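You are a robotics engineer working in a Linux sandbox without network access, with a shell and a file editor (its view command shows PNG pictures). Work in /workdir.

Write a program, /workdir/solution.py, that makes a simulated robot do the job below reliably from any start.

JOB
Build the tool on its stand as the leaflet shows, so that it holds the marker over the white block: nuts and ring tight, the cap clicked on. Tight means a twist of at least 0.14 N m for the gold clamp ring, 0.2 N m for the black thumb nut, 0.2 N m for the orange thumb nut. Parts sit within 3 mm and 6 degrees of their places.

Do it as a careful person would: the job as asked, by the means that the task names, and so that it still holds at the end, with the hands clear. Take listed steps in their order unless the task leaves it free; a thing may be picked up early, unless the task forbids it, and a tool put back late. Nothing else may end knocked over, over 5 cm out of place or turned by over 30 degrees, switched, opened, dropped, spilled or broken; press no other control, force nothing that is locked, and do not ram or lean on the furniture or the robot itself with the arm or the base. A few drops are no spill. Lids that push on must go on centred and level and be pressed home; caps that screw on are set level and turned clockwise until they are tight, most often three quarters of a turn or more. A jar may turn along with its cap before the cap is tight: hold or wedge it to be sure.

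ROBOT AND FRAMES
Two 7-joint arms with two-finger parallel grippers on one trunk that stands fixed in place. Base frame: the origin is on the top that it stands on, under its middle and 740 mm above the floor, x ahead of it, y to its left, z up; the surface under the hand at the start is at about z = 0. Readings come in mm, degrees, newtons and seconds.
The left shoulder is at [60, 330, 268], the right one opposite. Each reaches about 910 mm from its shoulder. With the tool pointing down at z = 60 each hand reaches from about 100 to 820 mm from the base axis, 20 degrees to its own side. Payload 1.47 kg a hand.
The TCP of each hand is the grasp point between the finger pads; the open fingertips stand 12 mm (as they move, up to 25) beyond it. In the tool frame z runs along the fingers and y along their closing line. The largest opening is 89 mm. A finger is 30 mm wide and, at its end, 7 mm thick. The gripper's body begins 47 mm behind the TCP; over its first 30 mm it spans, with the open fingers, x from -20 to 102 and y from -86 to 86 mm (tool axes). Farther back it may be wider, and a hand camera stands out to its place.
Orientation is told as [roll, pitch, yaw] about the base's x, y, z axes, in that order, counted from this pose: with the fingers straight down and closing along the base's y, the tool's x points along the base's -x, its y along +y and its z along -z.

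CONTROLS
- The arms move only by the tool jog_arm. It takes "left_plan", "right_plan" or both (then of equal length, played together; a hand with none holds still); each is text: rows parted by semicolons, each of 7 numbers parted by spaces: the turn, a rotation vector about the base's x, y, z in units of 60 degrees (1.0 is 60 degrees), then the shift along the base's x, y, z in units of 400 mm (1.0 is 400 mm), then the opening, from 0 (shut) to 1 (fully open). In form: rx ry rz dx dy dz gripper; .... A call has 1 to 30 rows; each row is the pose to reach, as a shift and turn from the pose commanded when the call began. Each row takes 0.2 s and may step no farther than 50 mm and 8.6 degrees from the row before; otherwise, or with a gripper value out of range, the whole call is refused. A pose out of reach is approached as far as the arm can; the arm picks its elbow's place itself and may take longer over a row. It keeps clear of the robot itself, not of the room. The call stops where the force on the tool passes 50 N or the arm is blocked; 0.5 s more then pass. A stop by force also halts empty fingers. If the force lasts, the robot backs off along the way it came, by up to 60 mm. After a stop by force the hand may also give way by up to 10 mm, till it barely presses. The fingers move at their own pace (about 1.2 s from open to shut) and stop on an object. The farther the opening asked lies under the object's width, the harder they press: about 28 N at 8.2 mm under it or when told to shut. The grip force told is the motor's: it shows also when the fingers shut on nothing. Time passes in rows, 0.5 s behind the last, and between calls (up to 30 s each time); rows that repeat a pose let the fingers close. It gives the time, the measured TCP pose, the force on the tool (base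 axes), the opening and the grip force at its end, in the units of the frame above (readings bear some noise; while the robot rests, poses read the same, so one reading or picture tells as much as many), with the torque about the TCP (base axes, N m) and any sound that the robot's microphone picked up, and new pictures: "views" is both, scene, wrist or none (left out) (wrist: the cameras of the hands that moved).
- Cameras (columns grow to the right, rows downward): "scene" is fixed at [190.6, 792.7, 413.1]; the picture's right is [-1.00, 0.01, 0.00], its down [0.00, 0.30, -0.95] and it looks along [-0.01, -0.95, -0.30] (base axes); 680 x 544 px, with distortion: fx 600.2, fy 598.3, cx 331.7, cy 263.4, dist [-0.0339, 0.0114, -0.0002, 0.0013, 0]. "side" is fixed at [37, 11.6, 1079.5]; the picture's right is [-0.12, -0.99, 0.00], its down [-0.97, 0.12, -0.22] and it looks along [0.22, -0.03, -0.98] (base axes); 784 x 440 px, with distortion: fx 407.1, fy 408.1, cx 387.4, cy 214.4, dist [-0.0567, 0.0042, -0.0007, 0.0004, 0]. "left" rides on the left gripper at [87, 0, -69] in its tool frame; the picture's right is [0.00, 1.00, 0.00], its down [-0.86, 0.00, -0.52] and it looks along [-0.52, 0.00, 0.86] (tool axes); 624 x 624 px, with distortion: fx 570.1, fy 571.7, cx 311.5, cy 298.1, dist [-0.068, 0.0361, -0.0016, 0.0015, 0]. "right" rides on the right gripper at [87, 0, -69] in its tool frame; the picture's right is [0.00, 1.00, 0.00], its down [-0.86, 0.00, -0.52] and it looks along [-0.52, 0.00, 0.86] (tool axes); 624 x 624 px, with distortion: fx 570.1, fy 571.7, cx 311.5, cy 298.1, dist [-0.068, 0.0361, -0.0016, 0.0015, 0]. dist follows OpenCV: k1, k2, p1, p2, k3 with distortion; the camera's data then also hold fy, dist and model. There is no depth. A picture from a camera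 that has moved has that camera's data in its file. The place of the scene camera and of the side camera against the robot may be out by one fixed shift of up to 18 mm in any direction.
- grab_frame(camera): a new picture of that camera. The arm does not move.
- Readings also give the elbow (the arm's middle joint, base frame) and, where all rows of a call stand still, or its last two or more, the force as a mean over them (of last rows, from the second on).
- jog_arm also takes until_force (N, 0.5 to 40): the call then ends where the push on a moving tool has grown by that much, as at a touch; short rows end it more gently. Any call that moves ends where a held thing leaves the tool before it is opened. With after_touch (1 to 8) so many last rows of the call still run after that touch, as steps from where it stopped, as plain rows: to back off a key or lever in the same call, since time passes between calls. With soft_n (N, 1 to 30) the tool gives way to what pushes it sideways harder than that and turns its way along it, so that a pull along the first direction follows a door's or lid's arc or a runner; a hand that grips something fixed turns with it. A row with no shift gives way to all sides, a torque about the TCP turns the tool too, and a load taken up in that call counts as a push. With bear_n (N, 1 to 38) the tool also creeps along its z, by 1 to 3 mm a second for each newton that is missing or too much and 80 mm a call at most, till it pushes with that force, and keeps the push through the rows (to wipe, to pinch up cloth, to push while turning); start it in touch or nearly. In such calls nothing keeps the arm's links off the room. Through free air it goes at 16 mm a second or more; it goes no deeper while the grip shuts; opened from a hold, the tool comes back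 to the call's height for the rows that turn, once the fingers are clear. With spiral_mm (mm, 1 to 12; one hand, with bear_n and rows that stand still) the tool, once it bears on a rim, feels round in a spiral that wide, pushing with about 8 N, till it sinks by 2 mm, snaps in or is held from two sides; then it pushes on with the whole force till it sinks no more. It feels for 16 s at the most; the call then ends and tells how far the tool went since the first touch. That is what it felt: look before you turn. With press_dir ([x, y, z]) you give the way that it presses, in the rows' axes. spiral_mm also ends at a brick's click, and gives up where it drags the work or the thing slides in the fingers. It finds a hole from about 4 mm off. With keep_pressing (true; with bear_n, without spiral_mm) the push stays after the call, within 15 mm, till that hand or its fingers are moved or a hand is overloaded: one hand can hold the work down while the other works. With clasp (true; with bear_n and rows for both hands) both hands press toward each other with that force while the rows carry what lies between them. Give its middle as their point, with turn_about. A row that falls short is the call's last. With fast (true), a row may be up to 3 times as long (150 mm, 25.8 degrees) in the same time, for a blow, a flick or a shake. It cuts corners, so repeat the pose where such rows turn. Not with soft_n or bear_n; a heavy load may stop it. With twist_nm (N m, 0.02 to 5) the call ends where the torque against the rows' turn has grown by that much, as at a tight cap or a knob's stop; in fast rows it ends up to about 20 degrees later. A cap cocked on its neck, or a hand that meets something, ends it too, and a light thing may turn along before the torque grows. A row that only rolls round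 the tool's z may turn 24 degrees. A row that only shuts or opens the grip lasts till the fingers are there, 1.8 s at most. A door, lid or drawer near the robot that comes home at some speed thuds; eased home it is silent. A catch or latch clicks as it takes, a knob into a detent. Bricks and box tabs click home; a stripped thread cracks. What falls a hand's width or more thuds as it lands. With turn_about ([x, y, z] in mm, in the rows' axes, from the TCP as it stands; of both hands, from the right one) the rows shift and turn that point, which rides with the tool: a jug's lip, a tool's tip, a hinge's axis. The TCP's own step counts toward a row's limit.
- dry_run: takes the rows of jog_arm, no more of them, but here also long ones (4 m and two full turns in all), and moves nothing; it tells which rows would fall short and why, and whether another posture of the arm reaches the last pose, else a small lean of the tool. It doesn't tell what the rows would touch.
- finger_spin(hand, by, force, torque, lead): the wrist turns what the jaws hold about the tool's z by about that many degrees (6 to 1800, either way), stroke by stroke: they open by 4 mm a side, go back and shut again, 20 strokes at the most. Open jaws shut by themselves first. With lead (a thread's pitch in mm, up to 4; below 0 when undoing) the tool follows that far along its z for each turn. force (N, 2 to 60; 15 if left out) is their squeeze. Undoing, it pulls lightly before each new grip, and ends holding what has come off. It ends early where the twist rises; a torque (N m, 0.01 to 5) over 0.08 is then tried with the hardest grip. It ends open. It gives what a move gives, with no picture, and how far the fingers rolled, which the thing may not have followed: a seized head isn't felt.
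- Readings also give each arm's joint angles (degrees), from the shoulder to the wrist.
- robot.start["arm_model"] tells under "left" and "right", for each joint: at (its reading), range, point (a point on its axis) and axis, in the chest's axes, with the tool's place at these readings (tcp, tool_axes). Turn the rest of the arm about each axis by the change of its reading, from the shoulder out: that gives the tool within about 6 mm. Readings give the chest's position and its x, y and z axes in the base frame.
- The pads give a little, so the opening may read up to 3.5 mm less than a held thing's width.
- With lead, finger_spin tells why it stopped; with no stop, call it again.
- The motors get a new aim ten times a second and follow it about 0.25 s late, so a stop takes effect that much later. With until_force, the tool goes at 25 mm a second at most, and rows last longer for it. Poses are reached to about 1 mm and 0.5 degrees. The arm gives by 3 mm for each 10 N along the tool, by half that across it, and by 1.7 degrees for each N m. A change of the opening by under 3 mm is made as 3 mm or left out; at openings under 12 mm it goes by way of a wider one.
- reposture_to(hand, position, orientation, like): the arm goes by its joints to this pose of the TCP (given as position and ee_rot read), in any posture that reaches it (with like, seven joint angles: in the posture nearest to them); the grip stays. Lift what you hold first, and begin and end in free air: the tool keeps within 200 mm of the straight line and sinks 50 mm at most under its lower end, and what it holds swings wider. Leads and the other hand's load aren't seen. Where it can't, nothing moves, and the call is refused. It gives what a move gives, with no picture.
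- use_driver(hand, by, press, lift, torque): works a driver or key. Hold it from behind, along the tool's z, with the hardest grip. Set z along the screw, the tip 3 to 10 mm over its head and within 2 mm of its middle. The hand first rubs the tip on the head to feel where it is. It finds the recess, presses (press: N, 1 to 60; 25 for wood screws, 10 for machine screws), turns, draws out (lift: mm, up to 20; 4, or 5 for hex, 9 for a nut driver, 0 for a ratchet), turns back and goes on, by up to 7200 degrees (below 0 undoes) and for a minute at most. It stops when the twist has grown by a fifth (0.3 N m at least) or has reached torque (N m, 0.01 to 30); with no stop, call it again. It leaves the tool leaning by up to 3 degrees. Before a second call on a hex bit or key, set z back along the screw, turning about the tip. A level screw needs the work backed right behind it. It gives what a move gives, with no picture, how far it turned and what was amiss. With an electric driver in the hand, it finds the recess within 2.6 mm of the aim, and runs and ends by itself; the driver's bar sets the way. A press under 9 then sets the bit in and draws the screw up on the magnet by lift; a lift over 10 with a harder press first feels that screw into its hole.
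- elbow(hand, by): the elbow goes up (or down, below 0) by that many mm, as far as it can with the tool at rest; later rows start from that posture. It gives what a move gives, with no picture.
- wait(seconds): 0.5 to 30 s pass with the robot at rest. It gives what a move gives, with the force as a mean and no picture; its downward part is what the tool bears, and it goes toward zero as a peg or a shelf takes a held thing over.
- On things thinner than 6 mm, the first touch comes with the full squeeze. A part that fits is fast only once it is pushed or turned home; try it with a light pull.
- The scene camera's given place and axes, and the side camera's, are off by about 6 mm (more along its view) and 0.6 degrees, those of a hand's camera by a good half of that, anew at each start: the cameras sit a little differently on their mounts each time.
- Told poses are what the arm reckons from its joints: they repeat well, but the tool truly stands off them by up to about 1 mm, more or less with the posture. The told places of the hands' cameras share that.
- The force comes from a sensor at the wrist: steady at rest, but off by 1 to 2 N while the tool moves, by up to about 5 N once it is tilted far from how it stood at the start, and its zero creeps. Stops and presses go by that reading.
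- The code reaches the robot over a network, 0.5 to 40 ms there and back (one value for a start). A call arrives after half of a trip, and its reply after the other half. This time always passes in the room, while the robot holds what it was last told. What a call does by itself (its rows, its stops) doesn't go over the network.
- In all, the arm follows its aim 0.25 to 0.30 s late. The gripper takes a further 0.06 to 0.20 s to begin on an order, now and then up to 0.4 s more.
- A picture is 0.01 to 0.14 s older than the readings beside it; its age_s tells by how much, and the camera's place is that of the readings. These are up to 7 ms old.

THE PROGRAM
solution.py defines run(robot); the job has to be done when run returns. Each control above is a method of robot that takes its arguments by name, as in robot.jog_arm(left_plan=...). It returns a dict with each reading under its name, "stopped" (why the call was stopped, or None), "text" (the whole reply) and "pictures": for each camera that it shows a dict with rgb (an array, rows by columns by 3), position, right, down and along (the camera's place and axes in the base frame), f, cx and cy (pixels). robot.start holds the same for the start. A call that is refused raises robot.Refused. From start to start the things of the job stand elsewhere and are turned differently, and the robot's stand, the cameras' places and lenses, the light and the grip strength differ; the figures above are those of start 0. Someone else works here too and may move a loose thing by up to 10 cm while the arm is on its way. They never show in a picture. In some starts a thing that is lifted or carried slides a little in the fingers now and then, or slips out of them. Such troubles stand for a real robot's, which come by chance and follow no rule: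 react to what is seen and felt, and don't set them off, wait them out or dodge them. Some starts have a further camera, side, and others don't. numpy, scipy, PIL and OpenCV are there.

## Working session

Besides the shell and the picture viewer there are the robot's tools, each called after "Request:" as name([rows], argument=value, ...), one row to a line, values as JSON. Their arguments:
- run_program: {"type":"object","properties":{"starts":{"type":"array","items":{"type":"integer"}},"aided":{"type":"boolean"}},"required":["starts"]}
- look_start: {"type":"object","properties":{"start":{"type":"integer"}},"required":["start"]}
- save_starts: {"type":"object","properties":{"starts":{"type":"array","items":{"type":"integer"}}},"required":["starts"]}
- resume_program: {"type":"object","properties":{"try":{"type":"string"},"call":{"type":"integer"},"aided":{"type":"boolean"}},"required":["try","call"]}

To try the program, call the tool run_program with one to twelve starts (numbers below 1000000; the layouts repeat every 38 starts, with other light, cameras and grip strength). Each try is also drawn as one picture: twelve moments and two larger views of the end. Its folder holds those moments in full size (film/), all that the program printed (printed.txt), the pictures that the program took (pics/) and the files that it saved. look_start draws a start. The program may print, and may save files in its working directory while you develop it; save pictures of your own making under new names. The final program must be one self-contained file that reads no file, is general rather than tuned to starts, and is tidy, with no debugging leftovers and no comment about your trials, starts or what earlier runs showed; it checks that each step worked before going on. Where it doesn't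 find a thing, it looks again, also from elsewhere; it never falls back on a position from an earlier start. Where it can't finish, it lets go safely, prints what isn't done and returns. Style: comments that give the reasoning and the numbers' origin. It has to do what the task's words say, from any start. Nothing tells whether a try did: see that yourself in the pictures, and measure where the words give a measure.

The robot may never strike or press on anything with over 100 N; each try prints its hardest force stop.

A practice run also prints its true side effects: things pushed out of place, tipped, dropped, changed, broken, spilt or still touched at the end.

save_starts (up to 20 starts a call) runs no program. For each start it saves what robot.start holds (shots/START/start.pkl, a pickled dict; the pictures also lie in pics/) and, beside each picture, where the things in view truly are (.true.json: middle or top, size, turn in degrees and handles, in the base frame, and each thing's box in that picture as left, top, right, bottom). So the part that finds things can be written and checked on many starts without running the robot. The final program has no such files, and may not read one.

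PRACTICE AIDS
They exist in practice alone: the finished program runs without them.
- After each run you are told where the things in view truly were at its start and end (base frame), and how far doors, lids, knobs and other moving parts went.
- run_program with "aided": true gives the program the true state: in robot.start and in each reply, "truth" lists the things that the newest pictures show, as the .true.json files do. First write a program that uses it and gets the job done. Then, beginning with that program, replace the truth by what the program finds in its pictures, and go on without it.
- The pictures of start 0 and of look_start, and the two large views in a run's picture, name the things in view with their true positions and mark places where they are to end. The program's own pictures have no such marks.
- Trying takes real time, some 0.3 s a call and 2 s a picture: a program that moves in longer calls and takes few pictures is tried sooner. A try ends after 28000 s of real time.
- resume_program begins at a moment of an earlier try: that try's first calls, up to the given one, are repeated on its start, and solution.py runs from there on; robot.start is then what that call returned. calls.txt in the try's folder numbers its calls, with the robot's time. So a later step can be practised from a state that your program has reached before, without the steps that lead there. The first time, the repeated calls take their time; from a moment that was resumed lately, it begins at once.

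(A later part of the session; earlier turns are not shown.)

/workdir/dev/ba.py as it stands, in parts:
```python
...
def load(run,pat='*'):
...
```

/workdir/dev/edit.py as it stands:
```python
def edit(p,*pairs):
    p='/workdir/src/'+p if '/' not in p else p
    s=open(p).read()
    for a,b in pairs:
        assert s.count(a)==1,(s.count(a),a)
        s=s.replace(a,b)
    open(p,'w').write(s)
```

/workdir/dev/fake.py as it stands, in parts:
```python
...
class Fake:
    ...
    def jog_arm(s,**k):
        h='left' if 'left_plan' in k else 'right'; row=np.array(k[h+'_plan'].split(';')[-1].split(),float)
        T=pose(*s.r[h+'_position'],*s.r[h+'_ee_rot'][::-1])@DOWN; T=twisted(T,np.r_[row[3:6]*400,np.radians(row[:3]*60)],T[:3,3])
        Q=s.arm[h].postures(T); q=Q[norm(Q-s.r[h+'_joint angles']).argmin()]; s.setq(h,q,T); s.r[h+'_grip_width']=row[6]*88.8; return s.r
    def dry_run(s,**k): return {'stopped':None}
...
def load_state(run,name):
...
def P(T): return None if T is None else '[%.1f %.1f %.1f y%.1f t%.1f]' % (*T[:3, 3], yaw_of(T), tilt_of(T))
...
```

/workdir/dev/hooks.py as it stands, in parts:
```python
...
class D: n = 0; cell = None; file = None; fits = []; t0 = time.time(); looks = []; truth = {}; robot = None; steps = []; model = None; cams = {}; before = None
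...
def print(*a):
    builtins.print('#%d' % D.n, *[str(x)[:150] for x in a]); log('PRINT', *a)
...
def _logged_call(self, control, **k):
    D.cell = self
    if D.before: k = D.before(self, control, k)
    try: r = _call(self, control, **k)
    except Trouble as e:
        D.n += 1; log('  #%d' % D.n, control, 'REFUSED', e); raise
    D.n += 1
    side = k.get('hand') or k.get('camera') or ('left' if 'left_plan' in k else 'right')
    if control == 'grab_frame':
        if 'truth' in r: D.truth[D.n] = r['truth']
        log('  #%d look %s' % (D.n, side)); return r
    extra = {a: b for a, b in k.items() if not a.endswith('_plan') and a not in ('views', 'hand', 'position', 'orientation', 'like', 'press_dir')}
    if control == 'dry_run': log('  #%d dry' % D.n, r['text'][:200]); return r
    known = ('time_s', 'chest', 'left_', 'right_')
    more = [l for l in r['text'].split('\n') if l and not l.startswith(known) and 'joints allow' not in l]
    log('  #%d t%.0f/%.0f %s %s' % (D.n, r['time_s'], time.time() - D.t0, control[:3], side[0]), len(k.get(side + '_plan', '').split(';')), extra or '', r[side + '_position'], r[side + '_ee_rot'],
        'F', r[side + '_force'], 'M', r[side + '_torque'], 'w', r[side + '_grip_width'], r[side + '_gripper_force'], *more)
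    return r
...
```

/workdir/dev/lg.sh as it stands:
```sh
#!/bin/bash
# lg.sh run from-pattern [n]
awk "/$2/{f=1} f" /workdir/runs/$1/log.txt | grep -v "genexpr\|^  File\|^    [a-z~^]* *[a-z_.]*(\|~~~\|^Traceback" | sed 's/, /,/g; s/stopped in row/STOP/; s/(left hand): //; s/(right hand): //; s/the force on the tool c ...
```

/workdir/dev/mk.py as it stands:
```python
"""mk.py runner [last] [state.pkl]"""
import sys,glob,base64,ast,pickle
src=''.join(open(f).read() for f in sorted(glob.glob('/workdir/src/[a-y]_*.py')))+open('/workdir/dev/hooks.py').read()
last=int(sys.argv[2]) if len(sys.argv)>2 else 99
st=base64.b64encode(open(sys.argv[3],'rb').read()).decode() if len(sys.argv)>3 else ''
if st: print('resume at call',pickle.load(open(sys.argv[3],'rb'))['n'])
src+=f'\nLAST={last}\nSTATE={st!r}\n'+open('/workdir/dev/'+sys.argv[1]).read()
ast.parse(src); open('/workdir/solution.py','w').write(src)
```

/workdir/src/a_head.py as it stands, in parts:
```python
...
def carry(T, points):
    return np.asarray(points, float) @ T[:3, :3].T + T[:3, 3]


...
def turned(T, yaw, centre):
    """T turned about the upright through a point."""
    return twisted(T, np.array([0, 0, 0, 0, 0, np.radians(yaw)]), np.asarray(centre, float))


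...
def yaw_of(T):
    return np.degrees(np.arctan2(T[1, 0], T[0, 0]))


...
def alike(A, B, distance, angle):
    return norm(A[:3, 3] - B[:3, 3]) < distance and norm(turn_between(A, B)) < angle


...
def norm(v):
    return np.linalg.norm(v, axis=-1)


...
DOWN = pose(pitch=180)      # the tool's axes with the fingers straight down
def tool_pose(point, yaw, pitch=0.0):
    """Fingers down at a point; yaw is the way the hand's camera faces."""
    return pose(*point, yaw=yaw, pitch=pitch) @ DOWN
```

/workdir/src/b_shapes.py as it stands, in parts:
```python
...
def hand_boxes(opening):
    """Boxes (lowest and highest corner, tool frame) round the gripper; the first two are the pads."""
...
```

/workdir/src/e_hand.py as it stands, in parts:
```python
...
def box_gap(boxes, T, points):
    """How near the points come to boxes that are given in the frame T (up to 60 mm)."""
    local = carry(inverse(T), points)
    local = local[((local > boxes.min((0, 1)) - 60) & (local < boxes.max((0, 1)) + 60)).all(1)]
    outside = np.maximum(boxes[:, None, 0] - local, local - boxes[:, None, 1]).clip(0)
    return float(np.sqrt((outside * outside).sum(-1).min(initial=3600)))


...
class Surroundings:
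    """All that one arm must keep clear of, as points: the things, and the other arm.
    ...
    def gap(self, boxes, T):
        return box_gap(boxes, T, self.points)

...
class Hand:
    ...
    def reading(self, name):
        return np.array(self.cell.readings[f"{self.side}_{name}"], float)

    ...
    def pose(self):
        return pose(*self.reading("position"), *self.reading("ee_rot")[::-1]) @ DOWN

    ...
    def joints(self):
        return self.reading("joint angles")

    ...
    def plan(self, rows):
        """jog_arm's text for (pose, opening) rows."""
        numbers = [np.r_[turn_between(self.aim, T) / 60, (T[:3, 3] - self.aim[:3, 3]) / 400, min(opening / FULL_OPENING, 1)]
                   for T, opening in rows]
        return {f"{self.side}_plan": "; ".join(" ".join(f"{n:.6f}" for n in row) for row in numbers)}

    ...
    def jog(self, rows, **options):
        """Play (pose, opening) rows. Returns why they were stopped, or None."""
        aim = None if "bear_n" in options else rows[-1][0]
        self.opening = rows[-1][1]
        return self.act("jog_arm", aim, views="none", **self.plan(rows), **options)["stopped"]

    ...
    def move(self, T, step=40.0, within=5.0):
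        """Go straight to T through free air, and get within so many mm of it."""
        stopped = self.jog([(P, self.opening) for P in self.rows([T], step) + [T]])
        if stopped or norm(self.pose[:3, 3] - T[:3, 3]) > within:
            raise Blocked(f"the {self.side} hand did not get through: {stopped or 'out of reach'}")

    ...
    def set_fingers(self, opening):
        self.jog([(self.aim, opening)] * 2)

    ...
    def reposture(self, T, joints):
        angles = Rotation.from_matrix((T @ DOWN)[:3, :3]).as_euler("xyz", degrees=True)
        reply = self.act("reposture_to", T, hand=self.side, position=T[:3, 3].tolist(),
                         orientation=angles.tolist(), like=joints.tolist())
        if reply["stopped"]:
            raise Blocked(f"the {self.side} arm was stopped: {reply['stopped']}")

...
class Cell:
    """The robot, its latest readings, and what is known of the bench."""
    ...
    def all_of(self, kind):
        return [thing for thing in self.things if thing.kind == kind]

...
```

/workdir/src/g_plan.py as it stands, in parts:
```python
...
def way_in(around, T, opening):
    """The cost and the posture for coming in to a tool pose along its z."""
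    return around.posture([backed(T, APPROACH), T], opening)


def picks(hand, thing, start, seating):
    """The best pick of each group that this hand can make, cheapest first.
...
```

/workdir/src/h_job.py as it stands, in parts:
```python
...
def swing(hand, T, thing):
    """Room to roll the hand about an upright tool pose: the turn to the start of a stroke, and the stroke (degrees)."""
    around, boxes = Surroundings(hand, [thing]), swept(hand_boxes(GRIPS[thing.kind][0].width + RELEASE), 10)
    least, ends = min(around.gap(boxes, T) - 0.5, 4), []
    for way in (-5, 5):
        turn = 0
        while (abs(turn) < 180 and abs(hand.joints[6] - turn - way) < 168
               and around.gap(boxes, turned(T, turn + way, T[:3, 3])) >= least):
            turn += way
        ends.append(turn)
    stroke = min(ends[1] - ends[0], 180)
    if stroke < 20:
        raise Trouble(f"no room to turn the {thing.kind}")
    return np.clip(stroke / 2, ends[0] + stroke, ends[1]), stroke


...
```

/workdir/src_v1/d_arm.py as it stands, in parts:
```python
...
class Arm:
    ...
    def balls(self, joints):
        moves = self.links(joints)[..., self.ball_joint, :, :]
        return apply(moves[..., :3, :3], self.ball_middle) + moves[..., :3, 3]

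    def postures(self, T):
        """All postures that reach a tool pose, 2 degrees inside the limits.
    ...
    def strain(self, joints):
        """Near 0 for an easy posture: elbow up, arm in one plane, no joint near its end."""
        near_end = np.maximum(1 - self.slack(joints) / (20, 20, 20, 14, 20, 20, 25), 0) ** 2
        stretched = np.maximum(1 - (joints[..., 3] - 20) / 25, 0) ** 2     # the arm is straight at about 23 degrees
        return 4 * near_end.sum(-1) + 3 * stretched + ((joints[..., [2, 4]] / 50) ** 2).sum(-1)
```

```bash
cd /workdir; W=330 dev/lg.sh 033_start24 "#184 " 22; grep -n "meet the robot" runs/033_*/log.txt runs/032*/log.txt runs/031*/log.txt | cut -c1-260 | head -30
```

```text
  #184 t336/701 jog l 4  [289.4,149.7,138.3] [-0.3,-0.4,29.9] F [1.5,2.0,-7.1] M [-0.02,-0.04,-0.02] w 25.2 27.3
  #185 t337/702 jog l 2  [289.4,149.8,138.3] [-0.3,-0.4,29.8] F [-0.1,0.9,-3.6] M [0.01,0.03,-0.02] w 25.2 27.8
  #186 t338/703 jog l 2  [290.4,149.3,139.4] [-0.4,-0.4,29.8] F [-0.2,0.4,-0.3] M [-0.07,-0.03,-0.01] w 34.3 0.1
  #187 t340/704 jog l 4  [289.2,149.7,200.4] [-0.4,-0.4,29.8] F [-0.1,0.1,0.0] M [-0.01,-0.01,-0.01] w 34.3 0.0
 > tighten black nut
  #188 t346/710 rep l 1  [289.9,149.4,178.8] [0.1,-0.1,-105.0] F [0.1,0.3,0.3] M [-0.05,0.01,0.0] w 34.3 0.0
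  #189 look left
    fit measure_work stand sup 0.70 d [ 0.01  0.94 -0.  ] [ 0.    0.   -0.22]
  #190 t350/715 jog l 17  [290.4,150.4,163.5] [0.3,0.0,9.3] F [-0.2,0.2,0.4] M [-0.03,-0.03,0.0] w 34.3 0.1 left hand out of reach,approached as far as the arm can: row 16 (row 16: the arm would meet the robot's body; short by 1.0 mm and 10.0 degrees)
  #191 t351/716 jog l 7 {'until_force': 8} [290.5,150.4,163.7] [0.3,0.0,9.8] F [-0.1,0.0,0.4] M [0.01,-0.02,0.0] w 34.3 0.1 left hand out of reach,approached as far as the arm can: row 1 (row 1: the arm would meet the robot's body; short by 3.0 mm and 1.0 degrees)
  #192 t352/717 jog l 4  [290.4,150.3,163.0] [0.3,0.0,9.8] F [-0.3,-0.1,0.4] M [0.02,-0.06,-0.01] w 34.3 0.0 left hand out of reach,approached as far as the arm can: row 2 (row 2: the arm would meet the robot's body; short by 24.0 mm and 0.0 degrees)
PRINT the black nut is not on its thread
 > recover
  #193 t353/718 jog l 2  [290.3,150.4,162.9] [0.3,0.0,9.8] F [-0.1,-0.1,0.3] M [0.01,-0.02,-0.01] w 42.5 0.1
  #194 t354/719 jog l 2  [290.4,150.2,178.5] [0.2,0.0,9.8] F [-0.1,0.3,-0.3] M [-0.04,-0.02,0.0] w 42.5 0.1
  #195 t356/722 jog l 2  [290.4,150.2,178.3] [0.3,0.0,9.8] F [-0.2,0.1,-0.3] M [-0.02,-0.03,-0.01] w 88.7 0.0
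  #196 t359/724 rep l 1  [214.1,103.7,307.1] [5.5,-1.8,-150.2] F [-0.1,-0.1,-0.3] M [0.03,-0.01,-0.01] w 88.7 0.0
  #197 t362/727 rep l 1  [250.7,82.1,312.7] [0.2,-0.2,60.1] F [-0.3,0.5,0.2] M [-0.08,-0.04,0.0] w 88.7 0.1
  #198 look left
  #199 t367/731 rep l 1  [290.2,229.7,312.5] [0.0,-0.1,-90.1] F [-0.3,-0.1,0.2] M [0.02,-0.04,-0.01] w 88.7 0.0
  #200 look left
  #201 t370/734 rep l 1  [358.9,110.7,312.7] [0.0,-0.3,150.1] F [-0.1,0.0,0.2] M [0.0,-0.01,-0.01] w 88.7 0.0
runs/033_start19/log.txt:2015:  #1863 t2263/3233 jog l 17  [289.7, 50.0, 159.1] [0.1, -0.1, -7.8] F [-0.1, -0.1, 0.7] M [0.03, -0.04, 0.0] w 34.0 0.0 left hand out of reach, approached as far as the arm can: row 15 (row 15: the arm would meet the robot's body;
runs/033_start19/log.txt:2016:  #1864 t2263/3234 jog l 7 {'until_force': 8} [289.6, 50.0, 159.5] [0.1, 0.0, -7.9] F [0.0, -0.1, 0.7] M [0.04, -0.04, 0.01] w 34.0 0.1 left hand out of reach, approached as far as the arm can: row 1 (row 1: the arm would meet the
runs/033_start19/log.txt:2017:  #1865 t2265/3235 jog l 4  [289.4, 50.7, 132.4] [0.1, 0.0, -7.9] F [-0.3, -0.1, 0.7] M [0.03, -0.09, 0.02] w 34.0 0.1 left hand out of reach, approached as far as the arm can: row 3 (row 3: the arm would meet the robot's body; sh
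runs/033_start19/log.txt:2171:  #1939 t2416/3371 jog l 20  [289.2, 50.1, 169.8] [0.1, 0.0, -7.7] F [-0.4, 0.0, 0.1] M [0.02, -0.1, 0.02] w 34.4 0.1 left hand out of reach, approached as far as the arm can: row 11 (row 11: the arm would meet the robot's body; s
runs/033_start24/log.txt:339:  #190 t350/715 jog l 17  [290.4, 150.4, 163.5] [0.3, 0.0, 9.3] F [-0.2, 0.2, 0.4] M [-0.03, -0.03, 0.0] w 34.3 0.1 left hand out of reach, approached as far as the arm can: row 16 (row 16: the arm would meet the robot's body; shor
runs/033_start24/log.txt:340:  #191 t351/716 jog l 7 {'until_force': 8} [290.5, 150.4, 163.7] [0.3, 0.0, 9.8] F [-0.1, 0.0, 0.4] M [0.01, -0.02, 0.0] w 34.3 0.1 left hand out of reach, approached as far as the arm can: row 1 (row 1: the arm would meet the robo
runs/033_start24/log.txt:341:  #192 t352/717 jog l 4  [290.4, 150.3, 163.0] [0.3, 0.0, 9.8] F [-0.3, -0.1, 0.4] M [0.02, -0.06, -0.01] w 34.3 0.0 left hand out of reach, approached as far as the arm can: row 2 (row 2: the arm would meet the robot's body; short
runs/031_start12/log.txt:159:  #104 t205/241 jog r 4  [179.7, -277.9, 69.1] [0.1, -44.9, -94.4] F [1.2, -0.4, -1.7] M [-0.13, 0.13, -0.12] w 71.7 0.0 right hand out of reach, approached as far as the arm can: row 3 (row 3: the arm would meet the robot's body; 
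runs/031_start12/log.txt:171:  #112 t217/252 jog r 4  [180.1, -277.6, 69.3] [0.1, 45.0, 85.8] F [1.3, -0.4, -1.6] M [-0.13, 0.16, -0.14] w 71.7 0.1 right hand out of reach, approached as far as the arm can: row 3 (row 3: the arm would meet the robot's body; sh
runs/031_start12/log.txt:183:  #120 t229/263 jog r 4  [180.1, -277.4, 70.1] [-0.1, -44.9, -94.1] F [1.2, -0.3, -1.7] M [-0.15, 0.14, -0.13] w 71.7 0.0 right hand out of reach, approached as far as the arm can: row 3 (row 3: the arm would meet the robot's body;
runs/031_start12/log.txt:197:  #130 t242/274 jog r 4  [170.7, -397.8, 87.5] [-0.1, -45.2, 86.1] F [-0.7, -0.4, 1.8] M [-0.17, -0.06, -0.11] w 71.7 0.0 right hand out of reach, approached as far as the arm can: row 2 (row 2: the arm would meet the robot's body;
runs/031_start12/log.txt:210:  #139 t254/285 jog r 4  [180.0, -277.8, 68.2] [0.1, 45.2, 86.1] F [1.4, -0.6, -1.8] M [-0.11, 0.14, -0.13] w 71.7 0.0 right hand out of reach, approached as far as the arm can: row 3 (row 3: the arm would meet the robot's body; sh
runs/031_start12/log.txt:222:  #147 t267/295 jog r 4  [179.9, -277.2, 69.3] [-0.1, -45.0, -93.8] F [1.0, -0.3, -1.5] M [-0.13, 0.13, -0.11] w 71.7 0.0 right hand out of reach, approached as far as the arm can: row 3 (row 3: the arm would meet the robot's body;
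runs/031_start12/log.txt:239:  #160 t288/313 jog l 4  [180.3, -277.0, 71.4] [-0.1, -44.9, -93.5] F [-1.4, -1.7, -2.9] M [-0.12, -0.13, 0.15] w 69.9 0.0 left hand out of reach, approached as far as the arm can: row 3 (row 3: the arm would meet the robot's body;
runs/031_start12/log.txt:254:  #171 t307/328 jog r 4  [172.2, -396.1, 85.2] [0.2, 45.0, -93.5] F [-0.7, -0.1, 1.8] M [-0.19, -0.07, -0.11] w 71.7 0.1 right hand out of reach, approached as far as the arm can: row 3 (row 3: the arm would meet the robot's body; 
runs/031_start12/log.txt:267:  #180 t322/340 jog r 4  [180.0, -277.2, 69.7] [0.1, 45.3, 86.1] F [1.3, -0.2, -1.2] M [-0.11, 0.16, -0.13] w 71.7 0.1 right hand out of reach, approached as far as the arm can: row 3 (row 3: the arm would meet the robot's body; sh
runs/031_start12/log.txt:280:  #189 t334/350 jog r 4  [171.5, -396.7, 85.8] [0.1, -45.1, 86.1] F [-1.1, -0.2, 2.1] M [-0.21, -0.12, -0.15] w 71.7 0.1 right hand out of reach, approached as far as the arm can: row 2 (row 2: the arm would meet the robot's body; 
runs/031_start13/log.txt:720:  #488 t844/1017 jog l 4  [136.1, 213.1, 116.8] [0.0, -0.1, -153.6] F [0.0, 0.8, 0.6] M [-0.1, -0.01, 0.01] w 63.6 0.0 left hand out of reach, approached as far as the arm can: row 2 (row 2: the arm would meet the robot's body; sho
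runs/031_start13/log.txt:738:  #501 t862/1033 jog l 4  [137.0, 212.2, 158.4] [-0.1, 0.2, 26.1] F [-0.1, 0.9, 0.3] M [-0.1, -0.02, 0.01] w 63.6 0.0 left hand out of reach, approached as far as the arm can: row 1 (row 1: the arm would meet the robot's body; shor
runs/031_start13/log.txt:753:  #512 t879/1047 jog l 4  [136.3, 214.4, 155.8] [0.2, 0.1, -153.8] F [0.1, 0.7, 0.6] M [-0.09, 0.01, 0.0] w 63.6 0.1 left hand out of reach, approached as far as the arm can: row 1 (row 1: the arm would meet the robot's body; short
runs/031_start13/log.txt:777:  #525 t903/1074 jog l 4  [137.0, 212.0, 158.8] [-0.1, 0.2, 26.1] F [0.1, 0.5, 0.7] M [-0.05, 0.01, 0.0] w 63.6 0.1 left hand out of reach, approached as far as the arm can: row 1 (row 1: the arm would meet the robot's body; short 
runs/031_start13/log.txt:792:  #536 t920/1090 jog l 4  [136.2, 213.4, 117.0] [-0.1, 0.0, -153.5] F [0.4, 0.9, 0.2] M [-0.12, 0.05, 0.0] w 63.6 0.1 left hand out of reach, approached as far as the arm can: row 2 (row 2: the arm would meet the robot's body; shor
runs/031_start13/log.txt:816:  #549 t944/1116 jog l 4  [137.1, 212.2, 158.7] [0.0, -0.1, 26.3] F [-0.2, 1.2, 0.5] M [-0.15, -0.04, 0.0] w 63.6 0.0 left hand out of reach, approached as far as the arm can: row 1 (row 1: the arm would meet the robot's body; shor
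```

```bash
cd /workdir; ls runs/033_start24 runs/033_start19; cat > dev/t33.py <<'E'
from fake import *
for run,name in (('033_start24',sys.argv[1]),):
    cell,steps=load_state(run,name)
    for h in cell.hands: print(h.side,h.joints,P(h.pose),h.reading('elbow'))
    h=cell.hands[0]; B=h.arm.balls(h.joints)
    for b,r,j in zip(B,h.arm.ball_radius,h.arm.ball_joint): print(j,b.round(),r,'gap to hand',round(box_gap(hand_boxes(34),h.pose,b[None])-0,1), 'camdist', norm(b-carry(h.pose,(92,0,-82))).round())
    print(h.arm.points, h.arm.limits)
E
python dev/t33.py $(ls runs/033_start24 | grep find | head -1 | sed 's/state_//; s/.pkl//'); grep -n "^19[0-5]\b" runs/033_start24/calls.txt | cut -c1-200
```

```text
runs/033_start19:
calls.txt
film
film.png
fits.pkl
log.txt
pics
printed.txt
solution.py
state_0.pkl
state_1.pkl
state_2.pkl
state_3.pkl
state_4.pkl
state_5.pkl
state_end.pkl
truth.pkl

runs/033_start24:
calls.txt
film
film.png
fits.pkl
log.txt
pics
printed.txt
solution.py
state_0.pkl
state_1.pkl
state_10.pkl
state_11.pkl
state_12.pkl
state_13.pkl
state_14.pkl
state_15.pkl
state_16.pkl
state_2.pkl
state_3.pkl
state_4.pkl
state_5.pkl
state_6.pkl
state_7.pkl
state_8.pkl
state_9.pkl
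state_end.pkl
truth.pkl
190:190 349.9 s jog_arm
191:191 350.6 s jog_arm
192:192 351.6 s jog_arm
193:193 352.7 s jog_arm
194:194 353.7 s jog_arm
195:195 356.0 s jog_armTraceback (most recent call last):
  File "/workdir/dev/t33.py", line 2, in <module>
    for run,name in (('033_start24',sys.argv[1]),):
                                    ~~~~~~~~^^^
IndexError: list index out of range
```

```bash
cd /workdir; python - <<'E'
import sys; sys.path.insert(0,'dev')
from edit import edit
edit('dev/hooks.py',("r[side + '_gripper_force'], *more)","r[side + '_gripper_force'], 'q', ','.join('%.0f' % x for x in r[side + '_joint angles']), *more)"))
E
cat > dev/e13.py <<'E'

def run(robot):
    cell = Cell(robot); D.robot = robot
    hand = cell.hands[0]
    hand.set_fingers(34)
    for p in ((290, 150, 163), (290, 150, 250), (290, 50, 163), (340, 330, 200), (380, 100, 163)):
      for way in (1, -1):
        out = np.degrees(np.arctan2(p[1] - 330, p[0] - 60))
        T = tool_pose(p, out + 180 + way * 20); Q = hand.arm.postures(T); q = Q[hand.arm.strain(Q).argmin()]
        try:
            hand.reposture(T, q)
            builtins.print(p, way, hand.joints.round(), hand.reading('elbow'))
            for part in range(4):
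                rows = [(turned(hand.aim, way * 8 * k, p), 34) for k in range(1, 6)]
                hand.jog(rows)
                builtins.print('   ->', hand.joints.round(), hand.reading('elbow'), round(yaw_of(hand.pose @ DOWN)), 'meet' in cell.readings['text'])
        except Trouble as e:
            builtins.print(p, str(e)[:100])
E
python dev/mk.py e13.py
```

```text
(no output)
```

Request:
run_program(starts=[0])

```text
start 0: the program ran to its end; ended at 106 s after 51 calls; force stops 0; side effects: none; picture: runs/038_start0/film.png
truly, at the start (base frame, mm): block mount middle [251.0, -329.0, 17.0], turned -27.0 degrees; white sample block middle [76.0, -109.0, 21.0], turned 161.0 degrees; profile post middle [388.0, 150.0, 38.0], turned -132.0 degrees; profile post middle [155.0, 217.0, 38.0], turned 3.0 degrees; tool body middle [297.0, 252.0, 54.0], turned 91.0 degrees; guide rod middle [426.0, -237.0, 52.0], turned -91.0 degrees; coil spring middle [426.0, -311.0, 37.0], turned -91.0 degrees; guide rod middle [425.0, -277.0, 52.0], turned -91.0 degrees; coil spring middle [425.0, -346.0, 37.0], turned -91.0 degrees; marker carriage middle [590.0, -248.0, 18.0], turned -66.0 degrees; green spring plate middle [242.0, -509.0, 6.0], turned -84.0 degrees; tracing marker middle [424.0, -421.0, 84.0], turned -91.0 degrees; black thumb nut middle [381.0, 13.0, 8.0], turned 177.0 degrees; black thumb nut middle [397.0, -104.0, 8.0], turned -133.0 degrees; orange thumb nut middle [159.0, -12.0, 8.0], turned 122.0 degrees; gold clamp ring middle [151.0, -204.0, 8.0], turned 133.0 degrees
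truly, at the end (base frame, mm): block mount middle [251.0, -329.0, 17.0], turned -27.0 degrees; white sample block middle [76.0, -109.0, 21.0], turned 161.0 degrees; profile post middle [388.0, 150.0, 38.0], turned -132.0 degrees; profile post middle [155.0, 217.0, 38.0], turned 3.0 degrees; tool body middle [297.0, 252.0, 54.0], turned 91.0 degrees; guide rod middle [426.0, -237.0, 52.0], turned -91.0 degrees; coil spring middle [426.0, -311.0, 37.0], turned -91.0 degrees; guide rod middle [425.0, -277.0, 52.0], turned -91.0 degrees; coil spring middle [425.0, -346.0, 37.0], turned -91.0 degrees; marker carriage middle [590.0, -248.0, 18.0], turned -66.0 degrees; green spring plate middle [242.0, -509.0, 6.0], turned -84.0 degrees; tracing marker middle [424.0, -421.0, 84.0], turned -91.0 degrees; black thumb nut middle [381.0, 13.0, 8.0], turned 177.0 degrees; black thumb nut middle [397.0, -104.0, 8.0], turned -133.0 degrees; orange thumb nut middle [159.0, -12.0, 8.0], turned 122.0 degrees; gold clamp ring middle [151.0, -204.0, 8.0], turned 133.0 degrees
-26.9 433.9 532.8] 82 False
   -> [ 56. -38. -15. 146. -10.  72. -91.] [ -8.  455.1 529.9] 42 False
   -> [  65.  -40.  -22.  145.  -14.   73. -126.] [ 14.1 474.9 524. ] 2 False
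   -> [  76.  -43.  -30.  145.  -20.   75. -160.] [ 44.1 497.7 513. ] -38 False
(290, 50, 163) 1 [ 48. -16.   2. 145.   0.  51.  20.] [ 39. 350. 564.]
   -> [ 42. -16.   8. 144.   3.  51.  58.] [ 33.  344.  563.9] -171 False
   -> [ 37. -16.  14. 144.   5.  52.  96.] [ 27.  339.  563.9] -130 False
   -> [ 33. -16.  17. 144.   6.  52. 135.] [ 23.1 336.2 562.9] -91 False
   -> [ 27. -17.  23. 145.   9.  52. 173.] [ 15.  329.9 562.1] -51 False
(290, 50, 163) -1 [ 50. -16.   0. 144.   0.  51. -20.] [ 41.  351.9 563.8]
   -> [ 54. -16.  -4. 145.  -1.  51. -59.] [ 46.1 356.  564. ] 69 False
   -> [ 59. -16.  -8. 145.  -3.  51. -98.] [ 51.  359.9 564. ] 29 False
   -> [  64.  -16.  -13.  144.   -4.   51. -137.] [ 56.  363.9 564.1] -11 False
   -> [  68.  -16.  -17.  144.   -6.   51. -175.] [ 62.  367.9 562.9] -51 False
(340, 330, 200) 1 [ -1. -38.   0. 154.   0.  63.  19.] [-77.  327.9 532. ]
   -> [-10. -38.   9. 154.   6.  63.  55.] [-76.  299.1 531.1] -120 False
   -> [-19. -39.  17. 154.  12.  64.  90.] [-73.7 269.  526.9] -80 False
   -> [-28. -41.  25. 154.  18.  66. 124.] [-70.3 237.  519.1] -40 False
   -> [-37. -44.  32. 153.  24.  68. 158.] [-62.  203.1 508. ] 0 False
(340, 330, 200) -1 [  0. -37.  -0. 154.  -0.  63. -20.] [-76.1 331.  533.2]
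   -> [  9. -38.  -9. 154.  -6.  63. -55.] [-75.9 360.  531.1] 120 False
   -> [ 18. -39. -16. 154. -12.  64. -90.] [-74.  390.1 526.9] 80 False
   -> [  27.  -41.  -24.  154.  -17.   66. -124.] [-69.9 421.2 520.1] 40 False
   -> [  36.  -44.  -32.  153.  -24.   68. -159.] [-62.9 456.2 508.1] 0 False
(380, 100, 163) 1 [ 32. -10.   4. 139.   0.  51.  20.] [ 61.2 324.9 566. ]
   -> [ 28. -10.   7. 139.   2.  50.  59.] [ 58.9 323.  566. ] -156 False
   -> [ 25. -10.  11. 139.   2.  51.  98.] [ 56.9 320.1 566. ] -116 False
   -> [ 21. -10.  15. 139.   3.  51. 138.] [ 56.  317.9 565.1] -75 False
   -> [ 10. -11.  26. 139.   6.  51. 175.] [ 49.  309.  564.9] -36 False
(380, 100, 163) -1 [ 31. -10.   5. 138.   1.  51. -21.] [ 60.9 325.2 566. ]
   -> [ 34.  -9.   2. 138.   0.  51. -60.] [ 62.  325.7 566. ] 84 False
   -> [  37.   -9.   -1.  138.   -0.   51. -100.] [ 63.9 328.1 566. ] 44 False
   -> [  44.  -10.   -8.  138.   -2.   51. -138.] [ 66.9 332.9 566.1] 4 False
   -> [  62.  -10.  -26.  139.   -6.   51. -175.] [ 77.1 347.  564.8] -36 False
```

```bash
cd /workdir; head -12 runs/038_start0/printed.txt; cat > dev/e14.py <<'E'

def run(robot):
    cell = Cell.__new__(Cell); cell.robot = robot; cell.readings = robot.start; cell.sounds = []
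    r = robot.wait(seconds=0.5)
    builtins.print(r['text'])
    rows = '; '.join('0 0 %.4f 0 0 %.4f 0.385' % (k * 7.8 / 60, -k / 400) for k in range(1, 17))
    builtins.print(robot.dry_run(left_plan=rows)['text'])
    builtins.print(robot.jog_arm(left_plan=rows, views='scene')['text'])
E
python dev/mk.py e14.py
```

```text
(290, 150, 163) 1 [ 37. -31.   1. 157.   0.  55.  20.] [-25.9 395.1 544.9]
   -> [ 29. -32.   9. 157.   6.  55.  55.] [-39.9 376.  545. ] -158 False
   -> [ 20. -33.  17. 157.  11.  55.  91.] [-53.9 356.1 542.1] -118 False
   -> [ 13. -34.  24. 156.  16.  56. 127.] [-67.  336.9 536.9] -78 False
   -> [  4. -37.  33. 156.  22.  58. 162.] [-81.9 313.  529. ] -38 False
(290, 150, 163) -1 [ 38. -31.  -0. 157.  -0.  55. -20.] [-23.9 396.8 546.2]
   -> [ 46. -32.  -8. 157.  -5.  55. -56.] [-11.3 413.  545. ] 82 False
   -> [ 53. -32. -15. 157. -10.  55. -92.] [  3.1 429.2 543.1] 42 False
   -> [  61.  -34.  -22.  156.  -15.   56. -128.] [ 18.1 446.9 537.9] 2 False
   -> [  69.  -36.  -30.  156.  -20.   58. -163.] [ 35.8 465.9 532. ] -38 False
(290, 150, 250) 1 [ 36. -37.   2. 146.   1.  71.  19.] [-49.  406.1 534.2]
   -> [ 27. -37.   9. 145.   6.  72.  55.] [-63.9 385.  533. ] -158 False
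```

Request:
resume_program(try="runs/033_start24", call=189)

```text
start 24: the program ran to its end; ended at 351 s after 3 calls; force stops 0; side effects: none; picture: runs/039_start24/film.png
truly, at the start (base frame, mm): block mount middle [403.0, 13.0, 17.0], turned 172.0 degrees; white sample block middle [571.0, -150.0, 21.0], turned 74.0 degrees; profile post middle [122.0, 67.0, 38.0], turned 159.0 degrees; profile post middle [273.0, 476.0, 38.0], turned -21.0 degrees; tool body middle [193.0, 300.0, 54.0], turned -118.0 degrees; guide rod middle [427.0, -179.0, 52.0], turned -104.0 degrees; coil spring middle [411.0, -251.0, 37.0], turned -104.0 degrees; guide rod middle [417.0, -218.0, 52.0], turned -104.0 degrees; coil spring middle [403.0, -285.0, 37.0], turned -104.0 degrees; marker carriage middle [297.0, -430.0, 18.0], turned -80.0 degrees; green spring plate middle [292.0, -199.0, 6.0], turned 145.0 degrees; tracing marker middle [385.0, -358.0, 84.0], turned -104.0 degrees; black thumb nut middle [322.0, 236.0, 8.0], turned -109.0 degrees; black thumb nut middle [441.0, 446.0, 8.0], turned -28.0 degrees; orange thumb nut middle [150.0, 9.0, 8.0], turned -111.0 degrees; gold clamp ring middle [232.0, -336.0, 8.0], turned 9.0 degrees
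truly, at the end (base frame, mm): block mount middle [290.0, -50.0, 29.0], turned 90.0 degrees; white sample block middle [290.0, -51.0, 57.0], turned -90.0 degrees; profile post middle [290.0, 149.0, 50.0], turned 0.0 degrees; profile post middle [290.0, 94.0, 50.0], turned 90.0 degrees; tool body middle [290.0, 65.0, 141.0], turned -90.0 degrees; guide rod middle [427.0, -179.0, 52.0], turned -104.0 degrees; coil spring middle [411.0, -251.0, 37.0], turned -104.0 degrees; guide rod middle [417.0, -218.0, 52.0], turned -104.0 degrees; coil spring middle [403.0, -285.0, 37.0], turned -104.0 degrees; marker carriage middle [297.0, -430.0, 18.0], turned -80.0 degrees; green spring plate middle [292.0, -199.0, 6.0], turned 145.0 degrees; tracing marker middle [385.0, -358.0, 84.0], turned -104.0 degrees; black thumb nut middle [322.0, 236.0, 8.0], turned -109.0 degrees; black thumb nut middle [290.0, 150.0, 114.0], turned -47.0 degrees; orange thumb nut middle [150.0, 9.0, 8.0], turned -111.0 degrees; gold clamp ring middle [232.0, -336.0, 8.0], turned 9.0 degrees
time_s: 346.9
left_position: [290.0, 149.1, 179.0]
left_ee_rot: [0.1, -0.1, -105.1]
left_force: [0.0, 0.4, 0.2]
left_mean force: [0.06, 0.26, 0.23]
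left_torque: [-0.06, -0.01, 0.0]
left_grip_width: 34.3
left_gripper_force: 0.0
left_joint angles: [37.5, -32.9, 0.7, 155.1, 0.5, 57.7, 112.7]
left_elbow: [-31.8, 400.0, 543.0]
right_position: [83.9, -598.6, 459.6]
right_ee_rot: [-0.1, -0.1, 165.1]
right_force: [0.3, -0.5, -0.2]
right_mean force: [0.33, -0.36, -0.24]
right_torque: [0.08, 0.07, 0.0]
right_grip_width: 62.6
right_gripper_force: 0.1
right_joint angles: [-80.5, -33.2, -2.5, 107.9, -1.4, 105.3, -68.0]
right_elbow: [38.0, -215.8, 542.0]
chest position: [-0.1, 0.1, 268.0]
chest axes: [[1.0, 0.0, 0.0], [0.0, 1.0, 0.0], [0.0, 0.0, 1.0]]
left hand would fall short: row 15, 16 (row 15: the arm would meet the robot's body; short by 0.0 mm and 3.0 degrees; another posture of the arm reaches the last pose)
time_s: 350.6
left_position: [290.2, 149.7, 163.8]
left_ee_rot: [0.2, -0.1, 9.2]
left_force: [-0.2, 0.1, 0.0]
left_torque: [-0.01, -0.03, 0.0]
left_grip_width: 34.3
left_gripper_force: 0.0
left_joint angles: [-39.4, -78.9, 61.3, 150.5, 59.4, 93.6, 175.5]
left_elbow: [-129.0, 115.1, 349.0]
left hand out of reach, approached as far as the arm can: row 15 (row 15: the arm would meet the robot's body; short by 0.0 mm and 3.0 degrees)
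right_position: [83.9, -598.7, 459.6]
right_ee_rot: [-0.1, -0.1, 165.1]
right_force: [0.3, -0.2, -0.1]
right_torque: [0.04, 0.06, -0.01]
right_grip_width: 62.6
right_gripper_force: 0.0
right_joint angles: [-80.5, -33.2, -2.5, 107.9, -1.4, 105.3, -68.0]
right_elbow: [38.9, -215.8, 542.0]
left joints allow a turn about the tool's z of: [360.0, 0.0]
chest position: [-0.1, 0.1, 268.0]
chest axes: [[1.0, 0.0, 0.0], [0.0, 1.0, 0.0], [0.0, 0.0, 1.0]]
```

```bash
cd /workdir; cat dev/t28.py; cat > dev/t34.py <<'E'
from fake import *
c=Cell(Fake(0))
for h in c.hands: print(h.side,h.arm.axes[6]@h.arm.home[:3,2], h.arm.limits.tolist())
E
python dev/t34.py; python dev/t28.py 2>&1 | cut -c1-200 | head -50; cat dev/t27.py
```

```text
from fake import *
for run in ('033_start26','033_start12','031_start11'):
    cell,steps=load_state(run,'4'); step=steps[4]
    cost,thing,pick,spot=plan(cell,step,[(t,t.pose) for t in cell.all_of('body')])
    hand=pick.hand; T=pick.start@inverse(pick.hold); around=Surroundings(hand,[thing],later=True)
    c,q=way_in(around,T,pick.opening); print(run,hand.side,cost,P(T),c,column_cost(T,pick.opening),q)
    for Z in (backed(T,115),T):
        Q=hand.arm.postures(Z); s=hand.arm.strain(Q); 
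        for k in np.argsort(s)[:40:8]: print('   ',Q[k].round(),s[k].round(1),around.arm_gap(Q[k]).round())
    print(best_seat(around,step,pick.hold,26))
left -0.9999999999999776 [[-175.0, 175.0], [-116.0, 118.0], [-175.0, 175.0], [-3.0, 181.0], [-175.0, 175.0], [-95.0, 178.0], [-175.0, 175.0]]
right 0.9999999999999999 [[-175.0, 175.0], [-116.0, 118.0], [-175.0, 175.0], [-3.0, 181.0], [-175.0, 175.0], [-95.0, 178.0], [-175.0, 175.0]]
033_start26 left 9.51201476619332 [204.4 356.6 47.0 y-88.2 t180.0] 9.492353763279144 0.46179675343469334 [-100.83  -66.72   45.92  162.92 -137.78  -79.05    3.4 ]
    [  9. -82. -18. 176. -17.  86. -81.] 1.8 23.0
    [ -4. -80.  -6. 176.  -6.  83. -93.] 1.8 26.0
    [ -63. -100.   39.  172.   40.  106. -147.] 1.9 -44.0
    [ -90.  -56.   43.  161. -143.  -71.   15.] 8.9 54.0
    [-130.  105.  139.  171.  -43.  111.  -45.] 9.3 38.0
    [-102.  -50.   68.  173. -117.  -53.   -3.] 8.1 28.0
    [ 78. -43. -65. 172. 123. -47. 159.] 8.7 33.0
    [ -74.  -19.   49.  166. -150.  -30.   39.] 10.0 47.0
    [ 85. -61. -71. 175. 111. -63. 171.] 11.1 26.0
    [-99.  50. 112. 173. 117. -53. 165.] 12.9 28.0
(np.float64(0.01966100291417426), 0, array([ 61.63, -15.02,  -0.03, 138.45,  -0.02,  56.56, 151.75]))
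033_start12 left 8.7624740546719 [209.5 278.8 47.0 y-4.2 t180.0] 8.762473411615073 0 [111.07 -66.72 -48.58 161.29 135.56 -79.68 -87.31]
    [ 19. -75.  -0. 175.  -0.  79.  15.] 1.4 35.0
    [ 45. -80. -24. 174. -24.  85.  39.] 1.5 28.0
    [ 73. -97. -41. 171. -42. 103.  63.] 1.7 37.0
    [ -68.  -61.   47.  160. -138.  -75.  123.] 8.5 24.0
    [116. -73. -49. 162. 133. -85. -81.] 9.0 64.0
    [117. -64. -74. 173. 109. -66. -75.] 7.6 35.0
    [103. -32. -64. 168. 131. -39. -99.] 8.5 50.0
    [  92.  -21.  -58.  165.  145.  -32. -117.] 9.7 57.0
    [-67.  52. 109. 171. 115. -55. -81.] 10.4 38.0
    [ 112.   37. -114.  169. -126.  -42.  123.] 11.6 45.0
(np.float64(6.430568267472876e-07), 0, array([ 50.78, -17.67,   0.03, 140.81,   0.01,  56.86, 140.87]))
031_start11 left 9.578511127767548 [194.4 271.7 47.0 y65.2 t180.0] 9.5785090632154 0.5125647241744484 [113.75 -66.71 -45.74 162.95 137.91 -79.03 -13.43]
    [ 70. -95. -36. 173. -36. 100. 131.] 1.8 27.0
    [ 36. -81. -12. 176. -12.  85. 101.] 1.8 25.0
    [ -30. -100.   39.  172.   40.  106.   41.] 1.9 32.0
    [119. -72. -47. 164. 136. -84.  -7.] 9.0 53.0
    [ 92. -48. -39. 159. 149. -65. -37.] 9.5 53.0
    [115. -50. -67. 173. 117. -53.  -7.] 8.1 29.0
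    [ -57.  -32.   59.  170. -132.  -38. -157.] 8.9 41.0
    [ -34.  -17.   45.  166. -155.  -29. -127.] 10.4 45.0
    [ -77.  -77.   76.  176. -105.  -78.  173.] 11.7 -5.0
    [ 123.   32. -121.  170. -132.  -38. -157.] 13.4 41.0
(2.0645521481057916e-06, 0, array([ 55.41, -10.01,   0.04, 133.59,   0.  ,  56.41, 145.43]))
import re,sys,glob
for f in sys.argv[1:]:
    on=False
    for l in open(f):
        if l.startswith(' > tighten'): on=True; print('\n',f[5:16],l[11:17],end=' ')
        elif l.startswith(' >') or l.startswith('PRINT'): on=False
        elif on:
            g=re.match(r"  #\d+ t\S+ jog . (\d+) (\S*)",l)
            if g and g[1]=='2' and float(re.search(r' w \S+ (\S+)',l)[1])>10: print(int(100*float(re.search(r'M \[\S+ \S+ (\S+)\]',l)[1])),end=' ')
            elif g and 'twist' in l: print('S' if 'stopped' in l else '.',end='')
            elif g: print('|',end='')
```

```bash
cd /workdir; cat > /tmp/ed.py <<'E'
import sys; sys.path.insert(0,'/workdir/dev')
from edit import edit
edit('d_arm.py',
('''        """Near 0 for an easy posture: elbow up, arm in one plane, no joint near its end."""''',
'''        """Near 0 for an easy posture: elbow up, arm in one plane, no joint near its end.

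        A wrist that is bent backward costs much, as the way out of that posture tips the load.
        """'''),
('''((joints[..., [2, 4]] / 50) ** 2).sum(-1)''','''((joints[..., [2, 4]] / 50) ** 2).sum(-1) + 12 * (joints[..., 5] < 0)'''))
edit('e_hand.py',
('''        """Go straight to T through free air, and get within so many mm of it."""''','''        """Go straight to T through free air, and get within so many mm and degrees of it."""'''),
('''if stopped or norm(self.pose[:3, 3] - T[:3, 3]) > within:''','''if stopped or not alike(self.pose, T, within, within):'''))
edit('h_job.py',
('''    least, ends = min(around.gap(boxes, T) - 0.5, 4), []
''','''    least, ends = min(around.gap(boxes, T) - 0.5, 4), []
    sense = hand.arm.axes[6] @ hand.arm.home[:3, 2]     # the two arms' last joints count in opposite ways
'''),
('''abs(hand.joints[6] - turn - way) < 168''','''abs(hand.joints[6] - sense * (turn + way)) < 168'''))
E
python /tmp/ed.py; cat > dev/t28.py <<'E'
from fake import *
import time
for run in ('033_start26','033_start12','031_start11'):
    cell,steps=load_state(run,'4'); step=steps[4]; t=time.time()
    cost,thing,pick,spot=plan(cell,step,[(t,t.pose) for t in cell.all_of('body')])
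    hand=pick.hand; T=pick.start@inverse(pick.hold); around=Surroundings(hand,[thing],later=True)
    c,q=way_in(around,T,pick.opening); print(run,'%.0fs'%(time.time()-t),hand.side,round(cost,1),P(thing.pose),'pitch',pick.pitch,'w',pick.width,pick.opening,'cost',round(pick.cost,1),P(spot),q.round())
    for p in picks(hand,thing,thing.pose,False)[:8]: print('    ',round(p.cost,1),p.pitch,p.width,p.opening)
E
python dev/t28.py; cat dev/mc.py
```

```text
"""mc.py mode layouts...: offline planning over layouts; mode n = nominal, d = with drops"""
from fake import *
import time
L=pickle.load(open('/workdir/dev/layouts.pkl','rb'))
def make(i):
    cell=Cell(Fake(i)); d=L[i]; S=d['stand']
    cell.things+=[Thing('stand',S),Thing('easel',d['easel']),Thing('rack',d['rack']),Thing('walls',pose(*S[:2,3]))]+[Thing('corner',pose(*(S[:2,3]+c))) for c in CORNERS]
    rack=cell.all_of('rack')[0]
    cell.things+=[Thing(k,rack.pose@pose(x,0,z),rack) for k,x,z in IN_RACK]
    cell.things+=[Thing(k,pose(*c[:2],0,y)) for k,c,y in d['truth'] if k in ON_BENCH]
    if not cell.all_of('orange nut'): cell.things.append(Thing('orange nut',shifted(cell.all_of('ring')[0].pose,0,60)))
    return cell,leaflet(cell.stand)
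def dropped(cell,thing,rng):
    kind,shape=thing.kind,thing.shape
    pts=np.concatenate([carry(t.pose,t.shape.skin) for t in cell.known(without=[thing])]); tree=cKDTree(pts[:,:2])
    while True:
        c=thing.middle[:2]+rng.normal(size=2)*(70 if kind in DISCS else 30 if kind in LONG else 15); yaw=rng.uniform(0,360)
        if not cell.on_bench(np.array([[*c,0]]))[0]: continue
        if kind in LONG:
            r=GRIPS[kind][0].width/2; half=shape.middle[2]; s=np.linspace(-half,half,41); d=pose(yaw=yaw)[:2,0]
            h=np.array([pts[k,2].max(initial=0) for k in tree.query_ball_point(c+s[:,None]*d,max(r,2.5))])
            if h.max()>32: continue
            z,slope=max((h[a]+(h[b]-h[a])*(0-s[a])/(s[b]-s[a]),(h[b]-h[a])/(s[b]-s[a])) for a in range(20) for b in range(21,41))
            if abs(slope)>.7: continue
            return centred(shape,pose(yaw=yaw,pitch=90-np.degrees(np.arctan(slope))),np.r_[c,z+r])
        T=pose(yaw=yaw,pitch=rng.choice([0,0,0,90,180]) if kind in DISCS else 0)
        T=centred(shape,T,np.r_[c,0]); T=shifted(T,z=-carry(T,shape.skin)[:,2].min())
        h=np.array([pts[k,2].max(initial=0) for k in tree.query_ball_point(carry(T,shape.skin[::3])[:,:2],4)])
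        if h.max()<1: return T
        if h.max()-h.min()<1 and h.max()<21: return shifted(T,z=h.max())
def chain(cell,step,only=None):
    out=[]
    for _ in range(4):
        t0=time.time(); cost,thing,pick,spot=plan(cell,step,[(t,t.pose) for t in cell.all_of(step.kind) if not t.placed and (only is None or t is only)])
        if pick is None: return out+['NONE(%.0fs)'%(time.time()-t0)],None,None
        out.append('%s%.1f'%(pick.hand.side[0],cost)+('/%d'%pick.pitch if pick.pitch else '')+('(%.0fs)'%(time.time()-t0) if time.time()-t0>8 else ''))
        if spot is None: return out,thing,pick
        thing.pose,thing.base=come_to_rest(thing.shape,spot),None
    return out+['LOOP'],None,None
def stroke_of(cell,step,holds,opening):
    opts=[(*best_seat(Surroundings(h,[step.thing],later=True),step,hold,opening),h,hold) for h in cell.hands for hold in holds]
    c,yaw,q,h,hold=min(opts,key=lambda o:o[0])
    if yaw is None: return 'NOROOM'
    if not step.torque: return '%.1f'%c
    T=step.thing.pose@pose(yaw=yaw)@inverse(hold); Q=h.arm.postures(T); cell.robot.setq(h.side,Q[norm(Q-q).argmin()],T); cell.readings=cell.robot.r
    keep=m.Surroundings.__init__.__defaults__; m.Surroundings.__init__.__defaults__=((),True,0.0)
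    try: return '%s%.1f:%d'%(h.side[0],c,swing(h,T,step.thing)[1])
    except Trouble: return 'NOSWING'
    finally: m.Surroundings.__init__.__defaults__=keep
if __name__=='__main__':
  mode=sys.argv[1]
  for i in map(int,sys.argv[2:]):
    cell,steps=make(i); rng=np.random.default_rng(i+int(os.environ.get('SEED',0))); line=[]
    for k,step in enumerate(steps):
        if mode=='d':
            thing=[t for t in cell.all_of(step.kind) if not t.placed][0]; keep=thing.pose,thing.base
            thing.pose=T=dropped(cell,thing,rng); thing.base=None
            out,th,pick=chain(cell,step,thing); thing.pose,thing.base=keep
            print('D',i,k,step.kind,P(T),' '.join(out),flush=True)
            if th is None or float(out[0][1:].split('/')[0].split('(')[0])>14: pickle.dump(T,open(f'/tmp/mc_{i}_{k}_{os.environ.get("SEED",0)}.pkl','wb'))
        else:
            out,thing,pick=chain(cell,step)
            thing=thing or [t for t in cell.all_of(step.kind) if not t.placed][0]
        step.note(thing,0)
        if mode=='n':
            if step.torque: out.append('T'+stroke_of(cell,step,[hold_of(GRIPS[step.kind][0],0)],GRIPS[step.kind][0].width+RELEASE))
            if step.presses: out.append('P'+stroke_of(cell,step,[inverse(tool_pose((0,0,thing.shape.edges[:,2].max()+fingertip(0)),0))],0))
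            pass
            line.append(step.kind[:3]+' '+','.join(out))
    if mode=='n': print('N',i,' | '.join(line),flush=True)Traceback (most recent call last):
  File "/workdir/dev/t28.py", line 6, in <module>
    hand=pick.hand; T=pick.start@inverse(pick.hold); around=Surroundings(hand,[thing],later=True)
         ^^^^^^^^^
AttributeError: 'NoneType' object has no attribute 'hand'
```

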